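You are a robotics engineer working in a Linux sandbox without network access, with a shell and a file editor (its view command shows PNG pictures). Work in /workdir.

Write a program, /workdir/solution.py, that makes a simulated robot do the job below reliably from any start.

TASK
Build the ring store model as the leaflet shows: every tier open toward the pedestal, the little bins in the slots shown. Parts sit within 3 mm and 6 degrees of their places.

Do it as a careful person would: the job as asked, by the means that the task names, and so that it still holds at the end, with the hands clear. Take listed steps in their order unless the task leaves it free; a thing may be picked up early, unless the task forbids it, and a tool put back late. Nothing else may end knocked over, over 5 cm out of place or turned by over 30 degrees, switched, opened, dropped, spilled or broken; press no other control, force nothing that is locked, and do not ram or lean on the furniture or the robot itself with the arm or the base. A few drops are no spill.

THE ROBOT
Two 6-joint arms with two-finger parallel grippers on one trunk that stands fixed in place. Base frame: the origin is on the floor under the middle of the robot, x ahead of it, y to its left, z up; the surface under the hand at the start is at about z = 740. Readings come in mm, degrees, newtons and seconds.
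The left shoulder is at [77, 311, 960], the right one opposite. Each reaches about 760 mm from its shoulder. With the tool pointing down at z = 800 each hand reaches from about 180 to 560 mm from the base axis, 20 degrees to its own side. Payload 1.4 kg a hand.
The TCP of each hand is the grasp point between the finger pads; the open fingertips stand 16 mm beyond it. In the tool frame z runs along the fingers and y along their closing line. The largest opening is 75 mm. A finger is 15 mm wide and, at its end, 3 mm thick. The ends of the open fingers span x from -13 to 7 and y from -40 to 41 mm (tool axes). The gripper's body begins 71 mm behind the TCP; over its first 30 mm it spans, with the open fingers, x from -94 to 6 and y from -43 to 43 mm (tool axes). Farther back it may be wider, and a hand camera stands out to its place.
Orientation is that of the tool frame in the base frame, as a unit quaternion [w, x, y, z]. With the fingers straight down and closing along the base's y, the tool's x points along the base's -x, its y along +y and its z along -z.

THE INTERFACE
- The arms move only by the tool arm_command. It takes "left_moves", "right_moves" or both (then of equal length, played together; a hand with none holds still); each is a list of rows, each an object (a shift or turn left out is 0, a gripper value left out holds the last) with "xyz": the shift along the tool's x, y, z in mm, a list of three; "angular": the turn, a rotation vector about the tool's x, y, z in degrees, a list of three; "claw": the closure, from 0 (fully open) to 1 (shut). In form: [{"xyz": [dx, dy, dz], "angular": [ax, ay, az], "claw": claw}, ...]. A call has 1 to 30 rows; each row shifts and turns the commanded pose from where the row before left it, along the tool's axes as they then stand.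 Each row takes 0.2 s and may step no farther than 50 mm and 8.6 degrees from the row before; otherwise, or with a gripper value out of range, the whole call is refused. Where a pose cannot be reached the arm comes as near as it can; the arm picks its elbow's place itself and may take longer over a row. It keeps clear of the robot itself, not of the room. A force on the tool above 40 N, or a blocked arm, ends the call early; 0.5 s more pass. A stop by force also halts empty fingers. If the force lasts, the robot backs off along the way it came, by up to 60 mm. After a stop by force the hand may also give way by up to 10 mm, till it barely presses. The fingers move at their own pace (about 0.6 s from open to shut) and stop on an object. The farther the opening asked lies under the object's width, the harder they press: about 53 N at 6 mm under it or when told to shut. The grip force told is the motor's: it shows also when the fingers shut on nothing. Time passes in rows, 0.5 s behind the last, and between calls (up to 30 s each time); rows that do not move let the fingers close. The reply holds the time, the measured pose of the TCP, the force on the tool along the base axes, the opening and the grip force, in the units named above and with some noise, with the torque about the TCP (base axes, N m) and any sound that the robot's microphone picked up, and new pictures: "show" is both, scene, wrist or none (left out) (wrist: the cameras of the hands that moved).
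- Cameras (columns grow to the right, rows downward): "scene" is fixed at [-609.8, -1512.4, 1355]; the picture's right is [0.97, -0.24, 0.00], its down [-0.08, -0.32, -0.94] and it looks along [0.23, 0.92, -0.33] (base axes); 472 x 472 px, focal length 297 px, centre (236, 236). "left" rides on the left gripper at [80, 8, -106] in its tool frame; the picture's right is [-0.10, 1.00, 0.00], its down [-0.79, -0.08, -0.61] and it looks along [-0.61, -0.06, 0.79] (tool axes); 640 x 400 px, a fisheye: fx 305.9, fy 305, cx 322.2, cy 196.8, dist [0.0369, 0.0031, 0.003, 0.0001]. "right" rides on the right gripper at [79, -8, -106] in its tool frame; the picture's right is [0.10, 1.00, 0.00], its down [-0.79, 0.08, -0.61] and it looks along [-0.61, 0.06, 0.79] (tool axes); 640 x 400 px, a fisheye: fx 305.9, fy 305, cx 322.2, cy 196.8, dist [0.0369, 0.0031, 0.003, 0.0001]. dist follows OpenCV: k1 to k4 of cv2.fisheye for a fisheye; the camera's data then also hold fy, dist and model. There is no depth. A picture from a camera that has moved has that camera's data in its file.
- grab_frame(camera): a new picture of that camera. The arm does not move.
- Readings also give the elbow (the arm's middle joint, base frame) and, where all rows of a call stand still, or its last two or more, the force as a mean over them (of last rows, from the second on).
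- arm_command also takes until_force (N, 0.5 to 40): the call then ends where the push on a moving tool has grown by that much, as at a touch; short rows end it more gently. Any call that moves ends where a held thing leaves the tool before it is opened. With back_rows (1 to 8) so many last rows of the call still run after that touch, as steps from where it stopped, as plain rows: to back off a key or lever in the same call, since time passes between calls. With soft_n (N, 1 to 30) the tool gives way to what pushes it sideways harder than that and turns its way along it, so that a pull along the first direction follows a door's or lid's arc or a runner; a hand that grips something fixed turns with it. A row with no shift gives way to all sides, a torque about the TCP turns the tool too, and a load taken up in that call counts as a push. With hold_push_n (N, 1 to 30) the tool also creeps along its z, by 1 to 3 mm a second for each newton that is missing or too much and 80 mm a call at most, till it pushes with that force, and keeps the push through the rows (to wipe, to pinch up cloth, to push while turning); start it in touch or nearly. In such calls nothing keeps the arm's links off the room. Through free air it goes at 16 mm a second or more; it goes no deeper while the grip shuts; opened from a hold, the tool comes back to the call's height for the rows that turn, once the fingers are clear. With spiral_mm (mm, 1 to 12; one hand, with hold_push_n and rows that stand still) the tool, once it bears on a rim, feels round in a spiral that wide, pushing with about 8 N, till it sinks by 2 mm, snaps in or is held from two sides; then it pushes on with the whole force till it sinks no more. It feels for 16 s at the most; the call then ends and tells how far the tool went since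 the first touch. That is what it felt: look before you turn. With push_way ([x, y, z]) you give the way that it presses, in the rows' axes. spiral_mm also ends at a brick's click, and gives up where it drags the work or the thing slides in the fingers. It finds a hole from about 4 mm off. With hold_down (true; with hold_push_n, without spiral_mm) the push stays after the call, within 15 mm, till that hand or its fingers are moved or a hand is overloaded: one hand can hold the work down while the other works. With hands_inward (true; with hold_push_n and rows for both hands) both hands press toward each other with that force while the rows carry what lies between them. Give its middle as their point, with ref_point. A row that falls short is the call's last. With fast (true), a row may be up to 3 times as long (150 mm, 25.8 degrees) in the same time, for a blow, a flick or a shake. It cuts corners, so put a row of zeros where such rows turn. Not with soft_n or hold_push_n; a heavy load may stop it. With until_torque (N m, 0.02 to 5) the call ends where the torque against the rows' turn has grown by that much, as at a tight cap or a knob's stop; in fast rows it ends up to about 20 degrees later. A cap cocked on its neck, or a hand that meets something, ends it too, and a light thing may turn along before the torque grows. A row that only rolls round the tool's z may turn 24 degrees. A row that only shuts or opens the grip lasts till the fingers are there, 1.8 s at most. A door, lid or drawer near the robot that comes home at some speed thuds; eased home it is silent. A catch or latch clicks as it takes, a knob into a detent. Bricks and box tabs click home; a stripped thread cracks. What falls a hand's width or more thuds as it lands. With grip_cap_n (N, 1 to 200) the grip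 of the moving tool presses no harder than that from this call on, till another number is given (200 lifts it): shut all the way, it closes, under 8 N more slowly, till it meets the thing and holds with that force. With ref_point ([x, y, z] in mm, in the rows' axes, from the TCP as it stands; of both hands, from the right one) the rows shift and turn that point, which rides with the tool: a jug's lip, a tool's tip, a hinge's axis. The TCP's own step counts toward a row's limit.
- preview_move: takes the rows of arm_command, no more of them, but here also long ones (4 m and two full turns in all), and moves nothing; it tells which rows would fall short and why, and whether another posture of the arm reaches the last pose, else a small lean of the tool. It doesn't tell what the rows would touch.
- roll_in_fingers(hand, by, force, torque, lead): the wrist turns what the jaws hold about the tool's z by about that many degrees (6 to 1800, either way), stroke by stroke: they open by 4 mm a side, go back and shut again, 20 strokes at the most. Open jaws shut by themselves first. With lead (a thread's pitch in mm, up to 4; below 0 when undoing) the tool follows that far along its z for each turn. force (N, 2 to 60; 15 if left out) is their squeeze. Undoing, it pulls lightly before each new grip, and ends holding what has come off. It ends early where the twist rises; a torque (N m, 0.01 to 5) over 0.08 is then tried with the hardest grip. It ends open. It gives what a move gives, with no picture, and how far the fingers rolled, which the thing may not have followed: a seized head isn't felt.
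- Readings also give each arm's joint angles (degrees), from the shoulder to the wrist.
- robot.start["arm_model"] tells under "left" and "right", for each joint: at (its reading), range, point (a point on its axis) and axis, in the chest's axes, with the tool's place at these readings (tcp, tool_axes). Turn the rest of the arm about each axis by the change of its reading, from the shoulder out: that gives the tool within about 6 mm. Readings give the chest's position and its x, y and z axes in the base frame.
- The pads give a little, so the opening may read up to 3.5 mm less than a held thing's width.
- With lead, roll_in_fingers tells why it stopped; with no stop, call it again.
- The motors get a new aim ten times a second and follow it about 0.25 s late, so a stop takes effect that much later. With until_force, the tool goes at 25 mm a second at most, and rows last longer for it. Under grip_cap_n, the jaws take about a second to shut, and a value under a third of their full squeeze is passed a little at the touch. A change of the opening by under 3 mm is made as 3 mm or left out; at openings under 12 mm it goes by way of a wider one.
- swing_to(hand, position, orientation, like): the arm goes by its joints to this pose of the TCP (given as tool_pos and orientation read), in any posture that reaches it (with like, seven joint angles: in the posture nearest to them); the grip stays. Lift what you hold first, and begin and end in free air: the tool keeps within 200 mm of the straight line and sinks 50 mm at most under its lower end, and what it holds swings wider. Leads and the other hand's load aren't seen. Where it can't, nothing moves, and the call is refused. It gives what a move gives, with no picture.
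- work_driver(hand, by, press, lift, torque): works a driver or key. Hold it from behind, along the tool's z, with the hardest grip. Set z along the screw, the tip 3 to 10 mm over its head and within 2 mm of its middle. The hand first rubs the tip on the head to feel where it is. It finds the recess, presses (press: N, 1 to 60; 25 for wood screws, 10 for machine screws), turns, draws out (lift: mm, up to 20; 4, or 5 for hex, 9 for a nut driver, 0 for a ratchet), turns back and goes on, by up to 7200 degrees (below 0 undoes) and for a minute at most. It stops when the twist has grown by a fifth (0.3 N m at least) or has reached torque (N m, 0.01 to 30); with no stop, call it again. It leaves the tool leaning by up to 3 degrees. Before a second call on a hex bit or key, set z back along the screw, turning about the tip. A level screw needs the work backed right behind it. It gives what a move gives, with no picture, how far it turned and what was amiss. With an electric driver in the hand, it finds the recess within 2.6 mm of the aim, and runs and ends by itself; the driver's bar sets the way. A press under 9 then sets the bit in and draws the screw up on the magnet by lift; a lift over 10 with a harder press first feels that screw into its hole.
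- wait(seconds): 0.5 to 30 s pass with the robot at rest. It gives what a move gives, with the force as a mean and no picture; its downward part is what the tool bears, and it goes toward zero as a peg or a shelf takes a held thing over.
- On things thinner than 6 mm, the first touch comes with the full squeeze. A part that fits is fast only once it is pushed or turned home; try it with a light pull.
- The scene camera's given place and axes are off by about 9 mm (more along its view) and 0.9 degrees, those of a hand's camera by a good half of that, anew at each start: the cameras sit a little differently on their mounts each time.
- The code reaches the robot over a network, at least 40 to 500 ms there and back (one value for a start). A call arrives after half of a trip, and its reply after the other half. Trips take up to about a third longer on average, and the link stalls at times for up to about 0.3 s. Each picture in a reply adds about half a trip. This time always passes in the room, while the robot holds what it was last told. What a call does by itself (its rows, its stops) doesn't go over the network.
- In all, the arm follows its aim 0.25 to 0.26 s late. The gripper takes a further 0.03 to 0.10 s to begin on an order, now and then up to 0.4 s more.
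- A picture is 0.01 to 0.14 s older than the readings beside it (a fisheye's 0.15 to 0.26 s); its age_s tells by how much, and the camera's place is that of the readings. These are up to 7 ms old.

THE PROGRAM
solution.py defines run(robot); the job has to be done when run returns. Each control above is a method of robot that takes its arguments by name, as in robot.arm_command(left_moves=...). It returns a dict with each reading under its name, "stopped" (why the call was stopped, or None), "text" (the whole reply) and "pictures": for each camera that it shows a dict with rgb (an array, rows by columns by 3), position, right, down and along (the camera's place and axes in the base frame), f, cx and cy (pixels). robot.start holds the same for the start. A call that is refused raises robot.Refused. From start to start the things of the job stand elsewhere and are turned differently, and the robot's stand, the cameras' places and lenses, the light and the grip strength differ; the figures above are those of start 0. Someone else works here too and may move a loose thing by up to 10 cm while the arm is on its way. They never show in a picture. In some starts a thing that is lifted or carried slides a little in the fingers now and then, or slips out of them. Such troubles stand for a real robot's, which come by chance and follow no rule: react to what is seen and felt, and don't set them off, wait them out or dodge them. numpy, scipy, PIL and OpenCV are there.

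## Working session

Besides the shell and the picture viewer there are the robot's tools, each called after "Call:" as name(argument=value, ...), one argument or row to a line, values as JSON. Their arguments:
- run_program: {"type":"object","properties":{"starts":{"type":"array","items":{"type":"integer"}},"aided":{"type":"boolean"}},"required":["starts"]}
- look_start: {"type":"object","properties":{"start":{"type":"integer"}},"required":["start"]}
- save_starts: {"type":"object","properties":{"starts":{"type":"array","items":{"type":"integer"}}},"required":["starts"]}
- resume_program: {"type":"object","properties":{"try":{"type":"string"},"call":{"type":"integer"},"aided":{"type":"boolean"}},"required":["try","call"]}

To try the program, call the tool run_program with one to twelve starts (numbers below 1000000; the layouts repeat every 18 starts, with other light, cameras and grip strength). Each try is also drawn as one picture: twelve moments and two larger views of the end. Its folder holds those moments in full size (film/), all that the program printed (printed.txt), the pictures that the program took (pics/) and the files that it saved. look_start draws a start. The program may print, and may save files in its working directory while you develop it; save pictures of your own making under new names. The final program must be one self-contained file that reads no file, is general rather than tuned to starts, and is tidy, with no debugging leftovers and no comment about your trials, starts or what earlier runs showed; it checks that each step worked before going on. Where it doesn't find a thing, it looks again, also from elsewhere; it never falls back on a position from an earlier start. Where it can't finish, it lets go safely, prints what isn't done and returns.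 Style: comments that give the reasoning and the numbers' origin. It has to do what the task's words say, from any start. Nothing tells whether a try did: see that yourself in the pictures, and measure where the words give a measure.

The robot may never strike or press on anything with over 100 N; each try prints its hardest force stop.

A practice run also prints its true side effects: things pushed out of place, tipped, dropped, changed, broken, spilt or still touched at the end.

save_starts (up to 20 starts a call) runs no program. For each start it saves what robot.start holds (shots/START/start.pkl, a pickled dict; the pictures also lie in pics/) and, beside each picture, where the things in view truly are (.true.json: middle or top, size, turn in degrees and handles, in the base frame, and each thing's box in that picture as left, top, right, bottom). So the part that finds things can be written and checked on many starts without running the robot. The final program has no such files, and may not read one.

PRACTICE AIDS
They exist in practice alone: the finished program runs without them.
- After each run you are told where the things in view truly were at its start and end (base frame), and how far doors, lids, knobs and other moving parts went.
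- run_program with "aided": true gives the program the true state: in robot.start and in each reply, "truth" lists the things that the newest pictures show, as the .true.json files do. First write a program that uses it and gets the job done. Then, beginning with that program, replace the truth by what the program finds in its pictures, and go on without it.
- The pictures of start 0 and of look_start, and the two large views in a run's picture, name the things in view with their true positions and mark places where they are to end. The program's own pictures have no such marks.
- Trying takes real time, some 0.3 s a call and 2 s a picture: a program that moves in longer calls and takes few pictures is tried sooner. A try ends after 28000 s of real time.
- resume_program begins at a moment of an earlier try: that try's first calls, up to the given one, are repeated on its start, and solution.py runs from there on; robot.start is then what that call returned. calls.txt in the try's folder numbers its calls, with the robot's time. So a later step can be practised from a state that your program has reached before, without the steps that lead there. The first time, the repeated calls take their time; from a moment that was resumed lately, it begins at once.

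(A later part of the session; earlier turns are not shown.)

```bash
cd /workdir && cat src/10_geom.py src/20_models.py
```

```text
from collections import namedtuple
from functools import lru_cache
from itertools import product

import cv2
import numpy as np
from scipy.optimize import least_squares
from scipy.spatial import ConvexHull
from scipy.spatial.transform import Rotation

# ---------------------------------------------------------------------------
# Poses (4 x 4 matrices; mm and degrees throughout)
# ---------------------------------------------------------------------------

RAD = np.pi / 180


def rot(axis, angle):
    """Pose that turns about the x, y or z axis (0, 1, 2); for several angles, a stack of poses."""
    c, s = np.cos(angle * RAD), np.sin(angle * RAD)
    i, j = (axis + 1) % 3, (axis + 2) % 3
    T = np.zeros(np.shape(angle) + (4, 4))
    T[..., axis, axis] = T[..., 3, 3] = 1
    T[..., i, i], T[..., i, j], T[..., j, i], T[..., j, j] = c, -s, s, c
    return T


def shift(x, y, z):
    T = np.eye(4)
    T[:3, 3] = x, y, z
    return T


def upright(x, y, z, yaw):
    return shift(x, y, z) @ rot(2, yaw)


def from_vector(v):
    """Pose from a shift (first three) and a rotation vector (last three)."""
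    T = shift(*v[:3])
    T[:3, :3] = cv2.Rodrigues(np.asarray(v[3:], float) * RAD)[0]
    return T


def to_vector(T):
    return np.r_[T[:3, 3], Rotation.from_matrix(T[:3, :3]).as_rotvec(degrees=True)]


inverse = np.linalg.inv


def apply(T, points):
    if T.ndim > 2:
        return points @ T[..., :3, :3].swapaxes(-1, -2) + T[..., None, :3, 3]
    return np.asarray(points) @ T[:3, :3].T + T[:3, 3]


def yaw_of(T):
    return np.arctan2(T[1, 0] - T[0, 1], T[0, 0] + T[1, 1]) / RAD


def tilt_of(T):
    return np.arccos(np.clip(T[2, 2], -1, 1)) / RAD


def wrap(angle, period=360):
    return (angle + period / 2) % period - period / 2


def unit(v):
    return v / (np.linalg.norm(v, axis=-1, keepdims=True) + 1e-12)


# ---------------------------------------------------------------------------
# Shapes: unions of convex solids, each given by its corners
# ---------------------------------------------------------------------------

def box(x0, x1, y0, y1, z0, z1):
    return np.array([[x, y, z] for x in (x0, x1) for y in (y0, y1) for z in (z0, z1)], float)


def ring(radius, z, x=0.0, y=0.0, sides=16):
    a = (np.arange(sides) + 0.5) * 2 * np.pi / sides
    return np.stack([x + radius * np.cos(a), y + radius * np.sin(a), np.full(sides, float(z))], 1)


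def cylinder(radius, z0, z1, x=0.0, y=0.0, sides=16):
    return np.vstack([ring(radius, z0, x, y, sides), ring(radius, z1, x, y, sides)])


STEP, ROUND, YELLOW, BLUE = range(4)


class Shape:
    """Convex solids, with points sampled along the edges that a picture can show.

    An edge is a STEP in brightness, a ROUND side that shows only as an outline,
    the middle of a printed YELLOW line, or the outline of a BLUE thing.
    `prints` are (kind, from, to, normal) of lines drawn on a face.
    """

    def __init__(self, solids, prints=(), spacing=2.0, blue=False):
        self.solids = solids
        self.corners = np.vstack(solids)
        self.low, self.high = self.corners.min(0), self.corners.max(0)
        self.centre = (self.low + self.high) / 2
        self.radius = np.linalg.norm(self.corners - self.centre, axis=1).max()
        planes, edges = [], []
        for corners in solids:
            hull = ConvexHull(corners)
            planes.append(np.unique(hull.equations.round(4), axis=0))
            normals = hull.equations[:, :3]
            for i, others in enumerate(hull.neighbors):
                for k, j in enumerate(others):
                    bend = normals[i] @ normals[j]
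                    if i < j and bend < 0.999:
                        a, b = corners[np.delete(hull.simplices[i], k)]
                        kind = BLUE if blue else ROUND if bend > 0.68 else STEP
                        edges.append((kind, a, b, normals[i], normals[j]))
        self.planes = np.vstack(planes)
        ends = np.cumsum([0] + [len(p) for p in planes])
        self.faces = [slice(a, b) for a, b in zip(ends, ends[1:])]      # each solid's rows of the planes
        edges += [(kind, np.array(a, float), np.array(b, float), n, n) for kind, a, b, n in prints]
        rows = []
        for kind, a, b, n1, n2 in edges:
            count = max(1, int(round(np.linalg.norm(b - a) / spacing)))
            for t in (np.arange(count) + 0.5) / count:
                rows.append(np.r_[a + t * (b - a), unit(b - a), n1, n2, kind])
        rows = np.array(rows)
        p, n1, n2 = rows[:, :3], rows[:, 6:9], rows[:, 9:12]
        # Where another solid continues a face, the edge between them does not show.
        bend = np.sum(n1 * n2, 1, keepdims=True)
        over1 = self.depth(p + 0.05 * n1 - 0.2 * unit(n2 - bend * n1)) < 0
        over2 = self.depth(p + 0.05 * n2 - 0.2 * unit(n1 - bend * n2)) < 0
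        beyond = self.depth(p + 0.1 * (n1 + n2)) < 0
        crease = beyond & (over1 != over2)
        keep = crease | ~(over1 | over2 | beyond)
        n1[crease & over1] = n2[crease & over1]
        n2[crease & over2] = n1[crease & over2]
        self.points, self.tangents = p[keep], rows[keep, 3:6]
        self.normals1, self.normals2 = n1[keep], n2[keep]
        self.kinds = rows[keep, 12].astype(int)

    def depth(self, points):
        """How far points lie outside the shape (a lower bound); below 0 inside."""
        heights = self.planes[:, :3] @ points.T + self.planes[:, 3:]
        return np.min([heights[i].max(0) for i in self.faces], 0)

    def showing(self, eye):
        """Indices of the edge points that show from eye, and the way out of the shape at each."""
        view = unit(eye - self.points)
        facing1, facing2 = np.sum(view * self.normals1, 1), np.sum(view * self.normals2, 1)
        outline = (self.kinds == ROUND) | (self.kinds == BLUE)
        i = np.flatnonzero(np.where(outline, facing1 * facing2 < 0, np.maximum(facing1, facing2) > 0.03))
        outward = unit(self.normals1[i] + self.normals2[i])
        lifted = self.points[i] + 0.25 * outward
        # A blue outline must not have more blue behind it either.
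        keep = ~self.hides(eye, lifted + 80 * (self.kinds[i, None] == BLUE) * unit(lifted - eye))
        return i[keep], outward[keep]

    def hides(self, eye, points, margin=0.0):
        """Which points lie behind the shape (grown by margin) as seen from eye."""
        rays, middle = points - eye, self.centre - eye
        lengths, reach = np.einsum("ij,ij->i", rays, rays), rays @ middle
        along = (reach / lengths).clip(0, 1)
        near = middle @ middle - along * (2 * reach - along * lengths) < (self.radius + margin) ** 2
        hidden = np.zeros(len(points), bool)
        if near.any():
            slope = (self.planes[:, :3] @ rays[near].T).astype(np.float32)
            height = (self.planes[:, :3] @ eye + self.planes[:, 3] - margin).astype(np.float32)[:, None]
            slope[slope == 0] = 1e-9
            t = -height / slope
            enter, leave = np.where(slope < 0, t, 0), np.where(slope > 0, t, 1)
            hidden[near] = np.any([enter[i].max(0, initial=0) < leave[i].min(0, initial=1) for i in self.faces], 0)
        return hidden


# ---------------------------------------------------------------------------
# The kit. All sizes were measured from close-up pictures of the parts.
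# Each part's origin is the middle of its underside; +y is its back.
# ---------------------------------------------------------------------------

TABLE_Z = 740.0
PLATE = 14.0                    # thickness of the base plate; its origin is on its top face
RING = shift(0, -72, 0)         # centre of the ring, where the pedestal stands
TOWER_ANGLES = (35, 0, -35)     # left, middle and right tower as seen from the pedestal
TOWER_RADIUS = 147.1
TIER_HEIGHT = 39.0
STUDS = [(x, y) for x in (-24.5, 24.5) for y in (-17.6, 17.6)]
BIN_IN_TIER = shift(0, -7.5, 2.5)
SIGN_PLACE = shift(91.65, -75.3, 0)
STICKER = (-127.5, -61.1, -100.2, -33.8)    # the BIN PLAN: left, right, bottom, top
UP = np.array([0.0, 0.0, 1.0])


def tower_place(tower, level):
    return RING @ rot(2, TOWER_ANGLES[tower]) @ shift(0, TOWER_RADIUS, level * TIER_HEIGHT)


def loop(kind, corners, trim=0.0):
    """Printed lines round a polygon on a face that looks up."""
    pairs = zip(np.roll(corners, 1, axis=0), corners)
    return [(kind, a + trim * (b - a), b + trim * (a - b), UP) for a, b in pairs]


def base_shape():
    solids = [box(-140, 140, -110, 110, -PLATE, 0), apply(RING, cylinder(3, 0, 8, sides=12))]
    solids += [apply(SIGN_PLACE, cylinder(2, 0, 4.5, x, sides=12)) for x in (-20, 20)]
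    prints = loop(YELLOW, apply(RING, ring(25.2, 0, sides=48)))
    for tower in range(3):
        T = tower_place(tower, 0)
        solids += [apply(T, cylinder(2, 0, 4.5, x, y, 12)) for x, y in STUDS]
        footprint = [[-33.1, -39.7, 0], [33.1, -39.7, 0], [33.1, 26.5, 0], [-33.1, 26.5, 0]]
        prints += loop(YELLOW, apply(T, footprint), 0.05)
    x0, x1, y0, y1 = STICKER
    prints += loop(STEP, np.array([[x0, y0, 0.4], [x1, y0, 0.4], [x1, y1, 0.4], [x0, y1, 0.4]]))
    return Shape(solids, prints, 3.0)


def tier_shape():
    top = TIER_HEIGHT
    solids = [box(-20, 20, 18.2, 22.1, 15.8, 23.6), box(-20, 20, 18.1, 22.1, 0, 2.5)]
    for x, y in STUDS:
        solids.append(box(x - 4.5, x + 4.5, y - 4.5, y + 4.5, 0, top))
        solids.append(np.vstack([cylinder(2.05, top, top + 3.5, x, y, 10), ring(1.1, top + 5.1, x, y, 10)]))
    for side in (-1, 1):
        brace = [[24.5 + i * 1.2, y, z + k * 2.6] for i in (-1, 1) for k in (-1, 1)
                 for y, z in ((-13.1, 7.8), (13.1, 33.5))]
        for solid in (box(20.2, 28.8, -13.1, 13.1, top - 4.8, top), box(20.3, 28.7, -13.1, 13.1, 0, 4.2),
                      np.array(brace), box(7.2, 20, -33.9, 18.1, 0, 2.5)):
            solids.append(solid * [side, 1, 1])
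    return Shape(solids, spacing=1.8)


def bin_shape():
    def rounded(a, b, z):
        return [[i * x, k * y, z] for i in (-1, 1) for k in (-1, 1) for x, y in ((a, b - 2.3), (a - 2.3, b))]
    return Shape([np.array(rounded(14.7, 24.2, 0) + rounded(18, 27.3, 28.3)),
                  np.array(rounded(18.6, 28, 28.3) + rounded(18.6, 28, 30.2))], spacing=1.5, blue=True)


def beam_shape():
    """Three straight pieces over the towers' backs, and two that join them."""
    def end(angle, x):
        return apply(shift(0, -164.7, 0) @ rot(2, angle), [[x, r, z] for r in (160.2, 169.2) for z in (0, 18)])
    ends = [end(angle, x) for angle in TOWER_ANGLES for x in (-29.1, 29.1)]
    return Shape([np.vstack(pair) for pair in zip(ends, ends[1:])], spacing=2.5)


def sign_shape():
    stripe = [(STEP, [-29.5, side * 2.4, z], [29.5, side * 2.4, z], np.array([0.0, side, 0.0]))
              for side in (-1, 1) for z in (10.6, 18.2)]
    return Shape([box(-29.6, 29.6, -8.9, 8.9, 0, 6.6), box(-29.6, 29.6, -2.4, 2.4, 6.6, 48.2)], stripe, 1.5)


def pedestal_shape():
    steps = ((20, 0, 2.5), (10.8, 2.5, 44.4), (15.6, 44.4, 48.4))
    return Shape([cylinder(*step, sides=24) for step in steps] + [cylinder(2.9, 48.4, 55, sides=12)])


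def figure_shape():
    """The little model arm; it reaches out along +y."""
    def roller(radius, half_width, at):
        return cylinder(radius, -half_width, half_width, *at)[:, [2, 0, 1]]

    def link(half_width, half_depth, a, b):
        across = half_depth * unit(b - a)[::-1] * [-1, 1]
        return np.array([[x, *(e + k * across)] for x in (-half_width, half_width) for e in (a, b) for k in (-1, 1)])

    shoulder, elbow, wrist = np.array([[2, 25.5], [-11.9, 66.8], [23.7, 75.1]])
    return Shape([cylinder(14.8, 0, 7.4), cylinder(12.4, 7.4, 21), roller(8.8, 8.8, shoulder),
                  link(7, 4.8, shoulder, elbow), roller(7.9, 8.9, elbow), link(6.7, 3.5, elbow, wrist),
                  roller(5.4, 8.9, wrist), box(-7.6, 7.6, 18.9, 28.3, 60.5, 75)])


def leaflet_shape():
    """An A3 sheet that leans back by 30 degrees, away from the robot; its grid and dark panel show well."""
    lean = rot(1, 30) @ rot(2, -90) @ rot(0, 90)
    lines = loop(STEP, np.array([[109, 13, 0], [198, 13, 0], [198, 82, 0], [109, 82, 0]]))
    lines += [(STEP, [x, 9, 0], [x, 274, 0], UP) for x in (-101, 0, 101)]
    lines += [(STEP, [-200, y, 0], [200, y, 0], UP) for y in (98, 186)]
    prints = [(kind, apply(lean, a), apply(lean, b), lean[:3, 2]) for kind, a, b, _ in lines]
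    return Shape([apply(lean, box(-212, 212, 0, 301, -1, 0))], prints, 6.0)


SHAPES = {"leaflet": leaflet_shape(), "base": base_shape(), "tier": tier_shape(), "bin": bin_shape(), "beam": beam_shape(),
          "sign": sign_shape(), "pedestal": pedestal_shape(), "figure": figure_shape()}
SYMMETRY = {"bin": 180, "sign": 180, "pedestal": 1}       # turns that make no difference

# A finger in the tool frame, in cuts from its tip up: z, camera-side x, far x, thickness.
FINGER_CUTS = np.array([[16, 5, -7.2, 3.4], [-5, 5.7, -23.7, 6.3], [-30, 8.6, -39, 12.9], [-58, 11, -70, 22.6]])


@lru_cache(maxsize=64)
def finger_shape(opening):
    cuts = [np.array([[near, 0, z], [near - 1, thick, z], [far, 0, z], [far, thick / 2, z]])
            for z, near, far, thick in FINGER_CUTS]
    return Shape([(np.vstack(pair) + [0, opening / 2, 0]) * [1, side, 1]
                  for side in (-1, 1) for pair in zip(cuts, cuts[1:])], spacing=1.5)
```

```bash
cd /workdir && cat src/30_vision.py src/40_arm.py
```

```text
# ---------------------------------------------------------------------------
# Pictures, and fitting the shapes' edges to them
# ---------------------------------------------------------------------------

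# Weights of red, green and blue that bring out each colour and leave grey at zero.
TINTS = {"blue": (-0.5, -0.5, 1), "orange": (1, -0.8, -0.2), "yellow": (-0.7, 1.7, -1)}


class Picture:
    """A hand camera's fisheye picture, with the arm's state when it was taken."""

    def __init__(self, arm):
        data = arm.reply["pictures"][arm.name]
        self.arm, self.q, self.lag = arm, arm.q, arm.aim - arm.q
        self.pose = arm.camera_pose(self.q, self.lag, arm.errors)
        self.cover = [(shape, inverse(arm.eye)) for shape in (finger_shape(round(arm.width)), HAND_BODY)]
        self.maps = {}
        self.focal = np.array([data["f"], data["fy"]])
        self.centre = np.array([data["cx"], data["cy"]])
        self.dist = np.asarray(data["dist"])
        self.rgb = cv2.GaussianBlur(np.asarray(data["rgb"], np.float32), (0, 0), 0.6)
        # Most of a picture is plain, so the smaller steps between neighbours measure its grain.
        steps = np.diff(cv2.blur(self.rgb[:200, 100:-100], (1, 3)), axis=1)
        self.grain = max(np.percentile(np.sqrt((steps ** 2).mean(2)), 35), 0.3)

    def bulge(self, angle):
        a, (k1, k2, k3, k4) = angle * angle, self.dist
        return 1 + a * (k1 + a * (k2 + a * (k3 + a * k4)))

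    def project(self, points):
        seen = apply(inverse(self.pose), points)
        off = np.hypot(seen[..., 0], seen[..., 1]) + 1e-9
        angle = np.arctan2(off, seen[..., 2])
        return self.centre + self.focal * seen[..., :2] * (angle * self.bulge(angle) / off)[..., None]

    def inside(self, pixels):
        height, width = self.rgb.shape[:2]
        u, v = pixels[..., 0], pixels[..., 1]
        # The lens's circle of 345 px cuts off the corners.
        return ((u > 4) & (u < width - 5) & (v > 4) & (v < height - 5)
                & (np.linalg.norm(pixels - self.centre, axis=-1) < 335))

    def sample(self, pixels):
        pixels = pixels.astype(np.float32)
        return cv2.remap(self.rgb, pixels[..., 0], pixels[..., 1], cv2.INTER_LINEAR, borderMode=cv2.BORDER_REPLICATE)

    def shows(self, points, others=()):
        """Which points lie in the picture and behind neither the hand nor the others."""
        shown = self.inside(self.project(points))
        if not shown.any():
            return shown
        # Only things near the bundle of rays need a closer look.
        eye, middle = self.pose[:3, 3], points[shown].mean(0)
        spread, way = np.linalg.norm(points[shown] - middle, axis=1).max(), middle - eye
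        for shape, T in [*((shape, self.pose @ T) for shape, T in self.cover), *others]:
            to = apply(T, shape.centre) - eye
            off = to - way * min(max(to @ way / (way @ way), 0), 1)
            if off @ off > (spread + shape.radius) ** 2:
                continue
            back = inverse(T)
            shown[shown] = ~shape.hides(apply(back, eye), apply(back, points[shown]), 0.6)
        return shown

    def lines(self, tint, blur):
        """The picture's edges in one tint, as vectors at twice their angle, so that clutter cancels when blurred."""
        if (tint, blur) not in self.maps:
            light = self.rgb.mean(2) + 10
            if tint == "grey":
                shade, faint = np.log(light), 0.02
            else:
                shade, faint = self.rgb @ np.float32(TINTS[tint]) / light, 0.03
                shade = (shade - np.median(shade) - 0.05).clip(0)
            shade = cv2.GaussianBlur(shade, (0, 0), 0.7)
            down, right = np.gradient(shade)
            noise = self.grain / cv2.blur(light, (9, 9))
            vectors = np.dstack([down * down - right * right, -2 * down * right])
            vectors /= (down * down + right * right + faint ** 2 + noise ** 2)[..., None]
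            self.maps[tint, blur] = cv2.GaussianBlur(vectors, (0, 0), blur)
        return self.maps[tint, blur]


class Edges:
    """The edge points of placed shapes (pairs of shape and pose) that a picture should show."""

    def __init__(self, picture, items, others=()):
        found = []
        for n, (shape, T) in enumerate(items):
            i, outward = shape.showing(apply(inverse(T), picture.pose[:3, 3]))
            keep = picture.shows(apply(T, shape.points[i] + 0.25 * outward), [*items[:n], *items[n + 1:], *others])
            i, R = i[keep], T[:3, :3].T
            found.append((apply(T, shape.points[i]), shape.tangents[i] @ R, outward[keep] @ R, shape.kinds[i]))
        self.picture = picture
        self.points, self.tangents, outward, self.kinds = map(np.concatenate, zip(*found))
        self.pixels = picture.project(self.points)
        self.along = unit(picture.project(self.points + 0.2 * self.tangents) - self.pixels)
        across = self.along[:, ::-1] * [-1, 1]
        out = np.sum((picture.project(self.points + 0.2 * outward) - self.pixels) * across, 1)
        self.across = across * np.where(out < 0, -1, 1)[:, None]

    def __len__(self):
        return len(self.points)

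    def peaks(self, reach):
        """Across each edge point, every half pixel within reach: where an edge lies and how strong it is."""
        offsets = np.arange(-reach - 2.5, reach + 2.6, 0.5)
        line = self.pixels[:, None] + offsets[None, :, None] * self.across[:, None]
        profile = sum(self.picture.sample(line + a * self.along[:, None]) for a in (-1.5, 0, 1.5)) / 3
        step = profile[:, 5:-3] - profile[:, 3:-5]
        y = profile @ np.float32([0.7, 0.7, -1.1])
        ridge = (y[:, 3:-5] + y[:, 4:-4] + y[:, 5:-3]) / 3 - (y[:, :-8] + y[:, 8:]) / 2
        kinds = self.kinds[:, None]
        strength = np.where(kinds == YELLOW, ridge, np.where(kinds == BLUE, (step[..., 0] - step[..., 2]) / 2,
                                                             np.sqrt((step * step).mean(2)))).clip(0)
        a, b, c = strength[:, :-2], strength[:, 1:-1], strength[:, 2:]
        peak = (b > a) & (b >= c)
        where = offsets[5:-5] + np.where(peak, 0.25 * (a - c) / np.minimum(a - 2 * b + c, -1e-6), 0)
        b = np.where(peak, b, 0)
        # A peak counts as far as it stands out of the grain and compares with the strongest near it.
        worth = b ** 2 / (b ** 2 + (4 * self.picture.grain) ** 2) * np.sqrt(b / (b.max(1, keepdims=True) + 1e-6))
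        return where, worth

    def slopes(self, frame):
        """Pixels across each edge per mm and degree that the shapes move in the frame's axes."""
        G = np.stack([np.sum((self.picture.project(self.points + 0.05 * axis) - self.pixels) * self.across, 1)
                      for axis in frame[:3, :3].T], 1) / 0.05
        return np.hstack([G, np.cross(apply(inverse(frame), self.points), G) * RAD])


Fit = namedtuple("Fit", "move score count information")


def track(picture, items, others, frame, slack, reaches=(6, 3, 2)):
    """Moves the items as one body onto the picture's edges.

    `slack` is how far they may be off (mm and degrees, in the frame's axes).
    The score is the share of their edge points that the picture confirms.
    """
    prior = np.diag(1 / np.asarray(slack, float) ** 2)
    x, move = np.zeros(6), np.eye(4)
    for reach in reaches:
        edges = Edges(picture, [(shape, move @ T) for shape, T in items], others)
        if len(edges) < 12:
            return Fit(np.eye(4), 0.0, 0, np.zeros((6, 6)))
        where, worth = edges.peaks(reach)
        J, step = edges.slopes(frame @ shift(*x[:3])), np.zeros(6)
        for width in np.geomspace(reach / 2, max(reach / 5, 0.6), 8):
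            miss = where - (J @ step)[:, None]
            share = worth * np.exp(-0.5 * (miss / width) ** 2)
            total = share.sum(1)
            miss = (share * miss).sum(1) / (total + 1e-9)
            weight = total / (total + 0.15) / (2 * width) ** 2
            information = (J.T * weight) @ J
            step += np.linalg.solve(information + prior, (J.T * weight) @ miss - prior @ (x + step))
        x += step
        move = frame @ from_vector(x) @ inverse(frame)
    return Fit(move, float(np.mean(total / (total + 0.15))), len(edges), information)


def search(picture, items, others, frame, spans, steps):
    """The best move of the items on a grid of small shifts and turns; tracking alone can lock onto a wrong edge."""
    edges = Edges(picture, items, others)
    if len(edges) < 12:
        return np.eye(4), 0.0
    grid = np.stack(np.meshgrid(*[np.arange(-a, a + 1e-6, b) for a, b in zip(spans, steps)]), -1).reshape(-1, 6)
    some = slice(None, None, 1 + len(edges) // 250)
    offsets = grid.astype(np.float32) @ edges.slopes(frame)[some].T.astype(np.float32)
    reach = int(min(np.abs(offsets).max() + 3, 45))
    worth = edges.peaks(reach)[1][some].astype(np.float32)
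    table = np.minimum(6 * cv2.GaussianBlur(worth, (0, 0), 2.4, sigmaY=0.01), 1)
    table -= 0.5 * table.mean(1, keepdims=True)
    columns = np.clip(np.rint((offsets + reach) * 2).astype(int), 0, table.shape[1] - 1)
    scores = table[np.arange(len(table)), columns].mean(1)
    return frame @ from_vector(grid[scores.argmax()]) @ inverse(frame), float(scores.max())


# ---------------------------------------------------------------------------
# The arms
# ---------------------------------------------------------------------------

# Link lengths and joint ranges are those of robot.start["arm_model"]; its third joint is fixed.
SIDES = {"left": 1, "right": -1}
UPPER_ARM, FOREARM, FOREARM_BEND = 264.0, np.hypot(245, 60), np.arctan2(60, 245) / RAD
JOINT_LOW = np.array([-148, -88, 2, -88, 2, -118.0])
JOINT_HIGH = np.array([173, 118, 175, 88, 178, 118.0])
WRIST_TO_TCP = np.array([44, 0, 166.3])
CAMERA_MOUNTS = {"left": from_vector([79.39, 8.05, -106.06, -28.47, -31.33, 91.73]),
                 "right": from_vector([79.48, -7.88, -107.52, -30.59, -27.7, 81.06])}
OPEN = 75.0
# Degrees by which friction keeps each joint behind its command (measured in free air).
FRICTION_LAG = np.array([0.3, 1.2, 0.75, 0.65, 0.57, 0.6])
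RUN_IN = np.array([0.6, 1.2, 1.2, 1.2, 0.8, 0.8])
HAND_BODY = Shape([box(-102, 13, -63, 63, -95, -54)], spacing=50)


def arm_frames(side, q):
    """Poses of the elbow, the wrist and the tool at these joint angles (or at each of a stack)."""
    q = np.moveaxis(q, -1, 0)
    shoulder = shift(60, 300 * side, 960) @ rot(2, -side * q[0]) @ shift(20, 0, 0) @ rot(1, q[1])
    elbow = shoulder @ shift(0, 0, UPPER_ARM) @ rot(1, q[2] - 90)
    wrist = elbow @ shift(245, 0, 60) @ rot(1, q[3])
    flange = wrist @ shift(74, 0, 0) @ rot(2, side * (q[4] - 90)) @ rot(0, -side * q[5]) @ rot(1, 90)
    return elbow, wrist, flange @ shift(*WRIST_TO_TCP)


def tool_pose(side, q):
    return arm_frames(side, q)[2]


def joint_angles(side, T):
    """Joint angles (elbow up) for one tool pose or a stack of them; NaN out of reach."""
    R = T[..., :3, :3]
    x, y, z = np.moveaxis(T[..., :3, 3] - R @ WRIST_TO_TCP - [60, 300 * side, 960], -1, 0)
    turn = np.arctan2(y, x)
    c, s = np.cos(turn), np.sin(turn)

    def in_arm_plane(v):
        return c * v[..., 0] + s * v[..., 1], c * v[..., 1] - s * v[..., 0], v[..., 2]

    (zx, zy, zz), (_, yy, _), (_, xy, _) = (in_arm_plane(R[..., :, k]) for k in (2, 1, 0))
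    dip, swing, roll = np.arctan2(-zz, zx), np.arcsin(np.clip(zy, -1, 1)), np.arctan2(xy, yy)
    out, up = np.hypot(x, y) - 20 - 74 * np.cos(dip), z + 74 * np.sin(dip)
    span = np.hypot(out, up)
    with np.errstate(invalid="ignore"):
        elbow = np.arccos((UPPER_ARM ** 2 + FOREARM ** 2 - span ** 2) / (2 * UPPER_ARM * FOREARM))
        rise = np.arccos((UPPER_ARM ** 2 + span ** 2 - FOREARM ** 2) / (2 * UPPER_ARM * span))
    q1, q2 = 90 - (np.arctan2(up, out) + rise) / RAD, 180 - elbow / RAD + FOREARM_BEND
    return np.stack([-side * turn / RAD, q1, q2, dip / RAD - q1 - q2 + 90, 90 + side * swing / RAD,
                     -side * roll / RAD], -1)


def joint_room(q):
    """Degrees left to the nearest joint limit; the stretched elbow counts as one, 20 degrees early."""
    room = np.minimum(q - JOINT_LOW, JOINT_HIGH - q).min(-1)
    return np.nan_to_num(np.minimum(room, q[..., 2] - FOREARM_BEND - 20), nan=-99)


def hand_down(yaw, pitch=0.0, roll=0.0):
    """Fingers down, the camera on the side opposite to yaw; a pitch swings the camera down."""
    return rot(2, yaw) @ rot(1, -pitch) @ rot(0, roll) @ rot(1, 180)


class Arm:
    """One arm, with a model of where its hand truly is.

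    `errors` holds the joints' zero offsets (6), the share of a joint's lag behind
    its command that the link lags again (6), the camera's mount (6) and the
    shoulder's seat (6). `eye` is the camera's pose as seen from the fingers.
    """

    def __init__(self, robot, name):
        self.robot, self.name, self.side = robot, name, SIDES[name]
        self.errors = np.zeros(24)
        self.eye = CAMERA_MOUNTS[name]
        self.lag = np.array([-FRICTION_LAG, FRICTION_LAG])
        self.way = np.ones(6)
        self.read(robot.start)
        self.aim = self.q.copy()

    def read(self, reply):
        # Joint angles come in tenths of a degree; the tool's place, in tenths of a mm, refines them.
        q = np.delete(np.array(reply[self.name + "_joint angles"], float), 2)
        place = tool_pose(self.side, q)[:3, 3]
        J = np.array([tool_pose(self.side, q + 0.01 * e)[:3, 3] - place for e in np.eye(6)]).T / 0.01
        miss = reply[self.name + "_tool_pos"] - place
        self.q = q + J.T @ np.linalg.solve(J @ J.T + 4 * np.eye(3), miss)
        self.width = reply[self.name + "_gripper_width"]
        self.force = np.array(reply[self.name + "_contact_force"])
        self.reply = reply

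    def seat(self, errors):
        middle = shift(60, 300 * self.side, 920)
        return middle @ from_vector(errors[18:]) @ inverse(middle)

    def camera_pose(self, q, lag, errors):
        tool = tool_pose(self.side, q + errors[:6] + errors[6:12] * lag)
        return self.seat(errors) @ tool @ CAMERA_MOUNTS[self.name] @ from_vector(errors[12:18])

    def hand_at(self, q):
        return self.camera_pose(q, 0, self.errors) @ inverse(self.eye)

    @property
    def hand(self):
        return self.camera_pose(self.q, self.aim - self.q, self.errors) @ inverse(self.eye)

    def joints_for(self, hand):
        """Readings at which the hand truly has this pose (or each of a stack)."""
        mount = CAMERA_MOUNTS[self.name] @ from_vector(self.errors[12:18])
        tool = inverse(self.seat(self.errors)) @ hand @ self.eye @ inverse(mount)
        return joint_angles(self.side, tool) - self.errors[:6]

    def command(self, aims, opening=None, look=False, **options):
        """Sends the arm through these joint aims, a row each. Returns why it was stopped, if it was."""
        rows, last = [], tool_pose(self.side, self.aim)
        for aim in aims:
            pose = tool_pose(self.side, aim)
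            step = to_vector(inverse(last) @ pose)
            rows.append({"xyz": step[:3].tolist(), "angular": step[3:].tolist()})
            last = pose
        if opening is not None:
            rows[0]["claw"] = float(np.clip(1 - opening / OPEN, 0, 1))
        # A picture is up to 0.26 s old, so the arm first stands still for two rows.
        rows += [{"xyz": [0, 0, 0]}] * 2 * look
        for i in range(0, len(rows), 30):
            if look and i + 30 >= len(rows):
                options["show"] = "wrist"
            self.read(self.robot.arm_command(**{self.name + "_moves": rows[i:i + 30]}, **options))
            stopped = self.reply["stopped"]
            if stopped:
                self.aim = self.nearest_aim(aims) if "row's line" in stopped else self.q.copy()
                return stopped
        self.aim = np.array(aims[-1])
        return None

    def nearest_aim(self, aims):
        """After a touch the command stays on its way, as far along as the tool got."""
        way = [self.aim, *aims]
        between = [a + (b - a) * t for a, b in zip(way, way[1:]) for t in np.linspace(0, 1, 8)]
        here = tool_pose(self.side, self.q)[:3, 3]
        return min(between, key=lambda aim: np.linalg.norm(tool_pose(self.side, aim)[:3, 3] - here))

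    def leading(self, path, pace):
        """Aims along a path of joint readings at `pace` mm a row, each joint's command leading by its lag."""
        aims, q, aim = [], self.q, self.aim
        for goal in path:
            step = np.abs(goal - q)
            reach = np.linalg.norm(tool_pose(self.side, goal)[:3, 3] - tool_pose(self.side, q)[:3, 3])
            count = int(np.ceil(max(reach / pace, step.sum() / (0.25 * pace + 1), step.max() / (0.12 * pace + 1), 1)))
            lag = np.where(goal > q, self.lag[1], self.lag[0])
            lead = np.where(step > 0.03, lag * (1 - self.errors[6:12]), aim - q)
            aims += [q + (goal - q) * (k + 1) / count + lead for k in range(count)]
            q, aim = goal, aims[-1]
        return aims

    def follow(self, path, pace=40.0, **options):
        return self.command(self.split(self.leading(path, pace)), **options)

    def split(self, aims):
        """Adds aims wherever a row would pass the limits of 50 mm and 8.6 degrees."""
        out, last = [], self.aim
        for aim in aims:
            step = to_vector(inverse(tool_pose(self.side, last)) @ tool_pose(self.side, aim))
            count = int(max(np.linalg.norm(step[:3]) / 46, np.linalg.norm(step[3:]) / 8)) + 1
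            out += [last + (aim - last) * (k + 1) / count for k in range(count)]
            last = aim
        return out

    def line(self, goal, pace=15.0, **options):
        """Moves the hand straight to a pose."""
        start = self.hand_at(self.q)
        step = to_vector(inverse(start) @ goal)
        count = int(np.linalg.norm(step[:3]) / max(pace, 10)) + 1
        path = self.joints_for(np.array([start @ from_vector(step * (k + 1) / count) for k in range(count)]))
        if joint_room(path).min() < -5:
            raise Failed("a straight move leaves the arm's reach")
        return self.follow(path, pace, **options)

    def run_in(self, goal, rise, **options):
        """Comes down to a pose from `rise` mm above it.

        Friction makes a joint's resting place depend on the side it came from, so
        every joint is first taken back far enough to arrive from a known side.
        """
        heights = np.linspace(rise, 0, int(rise / 5) + 1)
        path = self.joints_for(np.array([shift(0, 0, h) @ goal for h in heights]))
        if joint_room(path).min() < -5:
            raise Failed("a place is out of the arm's reach")
        travel = path[-1] - path[0]
        self.way = np.where(np.abs(travel) > 0.25, np.sign(travel), self.way)
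        back = self.way * np.maximum(RUN_IN - self.way * travel, 0)
        path -= back * np.clip(2 * heights / rise - 1, 0, 1)[:, None]
        lead = np.where(self.way > 0, self.lag[1], self.lag[0]) * (1 - self.errors[6:12])
        behind = np.where(self.way > 0, self.lag[0], self.lag[1]) * (1 - self.errors[6:12])
        aims = self.leading([path[0]], 15.0)[:-1] + [path[0] + behind] * 2
        return self.command(self.split(aims + list(path + lead)), **options)

    def learn_lag(self):
        """Notes the lag that each joint has at the end of a run-in in free air."""
        self.lag[(self.way > 0).astype(int), np.arange(6)] = self.aim - self.q

    def reset_aim(self):
        """After a touch the commanded pose is not known exactly; a swing on the spot sets it anew."""
        T = tool_pose(self.side, self.aim)
        x, y, z, w = Rotation.from_matrix(T[:3, :3]).as_quat()
        self.read(self.robot.swing_to(hand=self.name, position=T[:3, 3].tolist(), orientation=[w, x, y, z],
                                      like=np.insert(self.q, 2, 0).tolist()))


class Failed(Exception):
    pass
```

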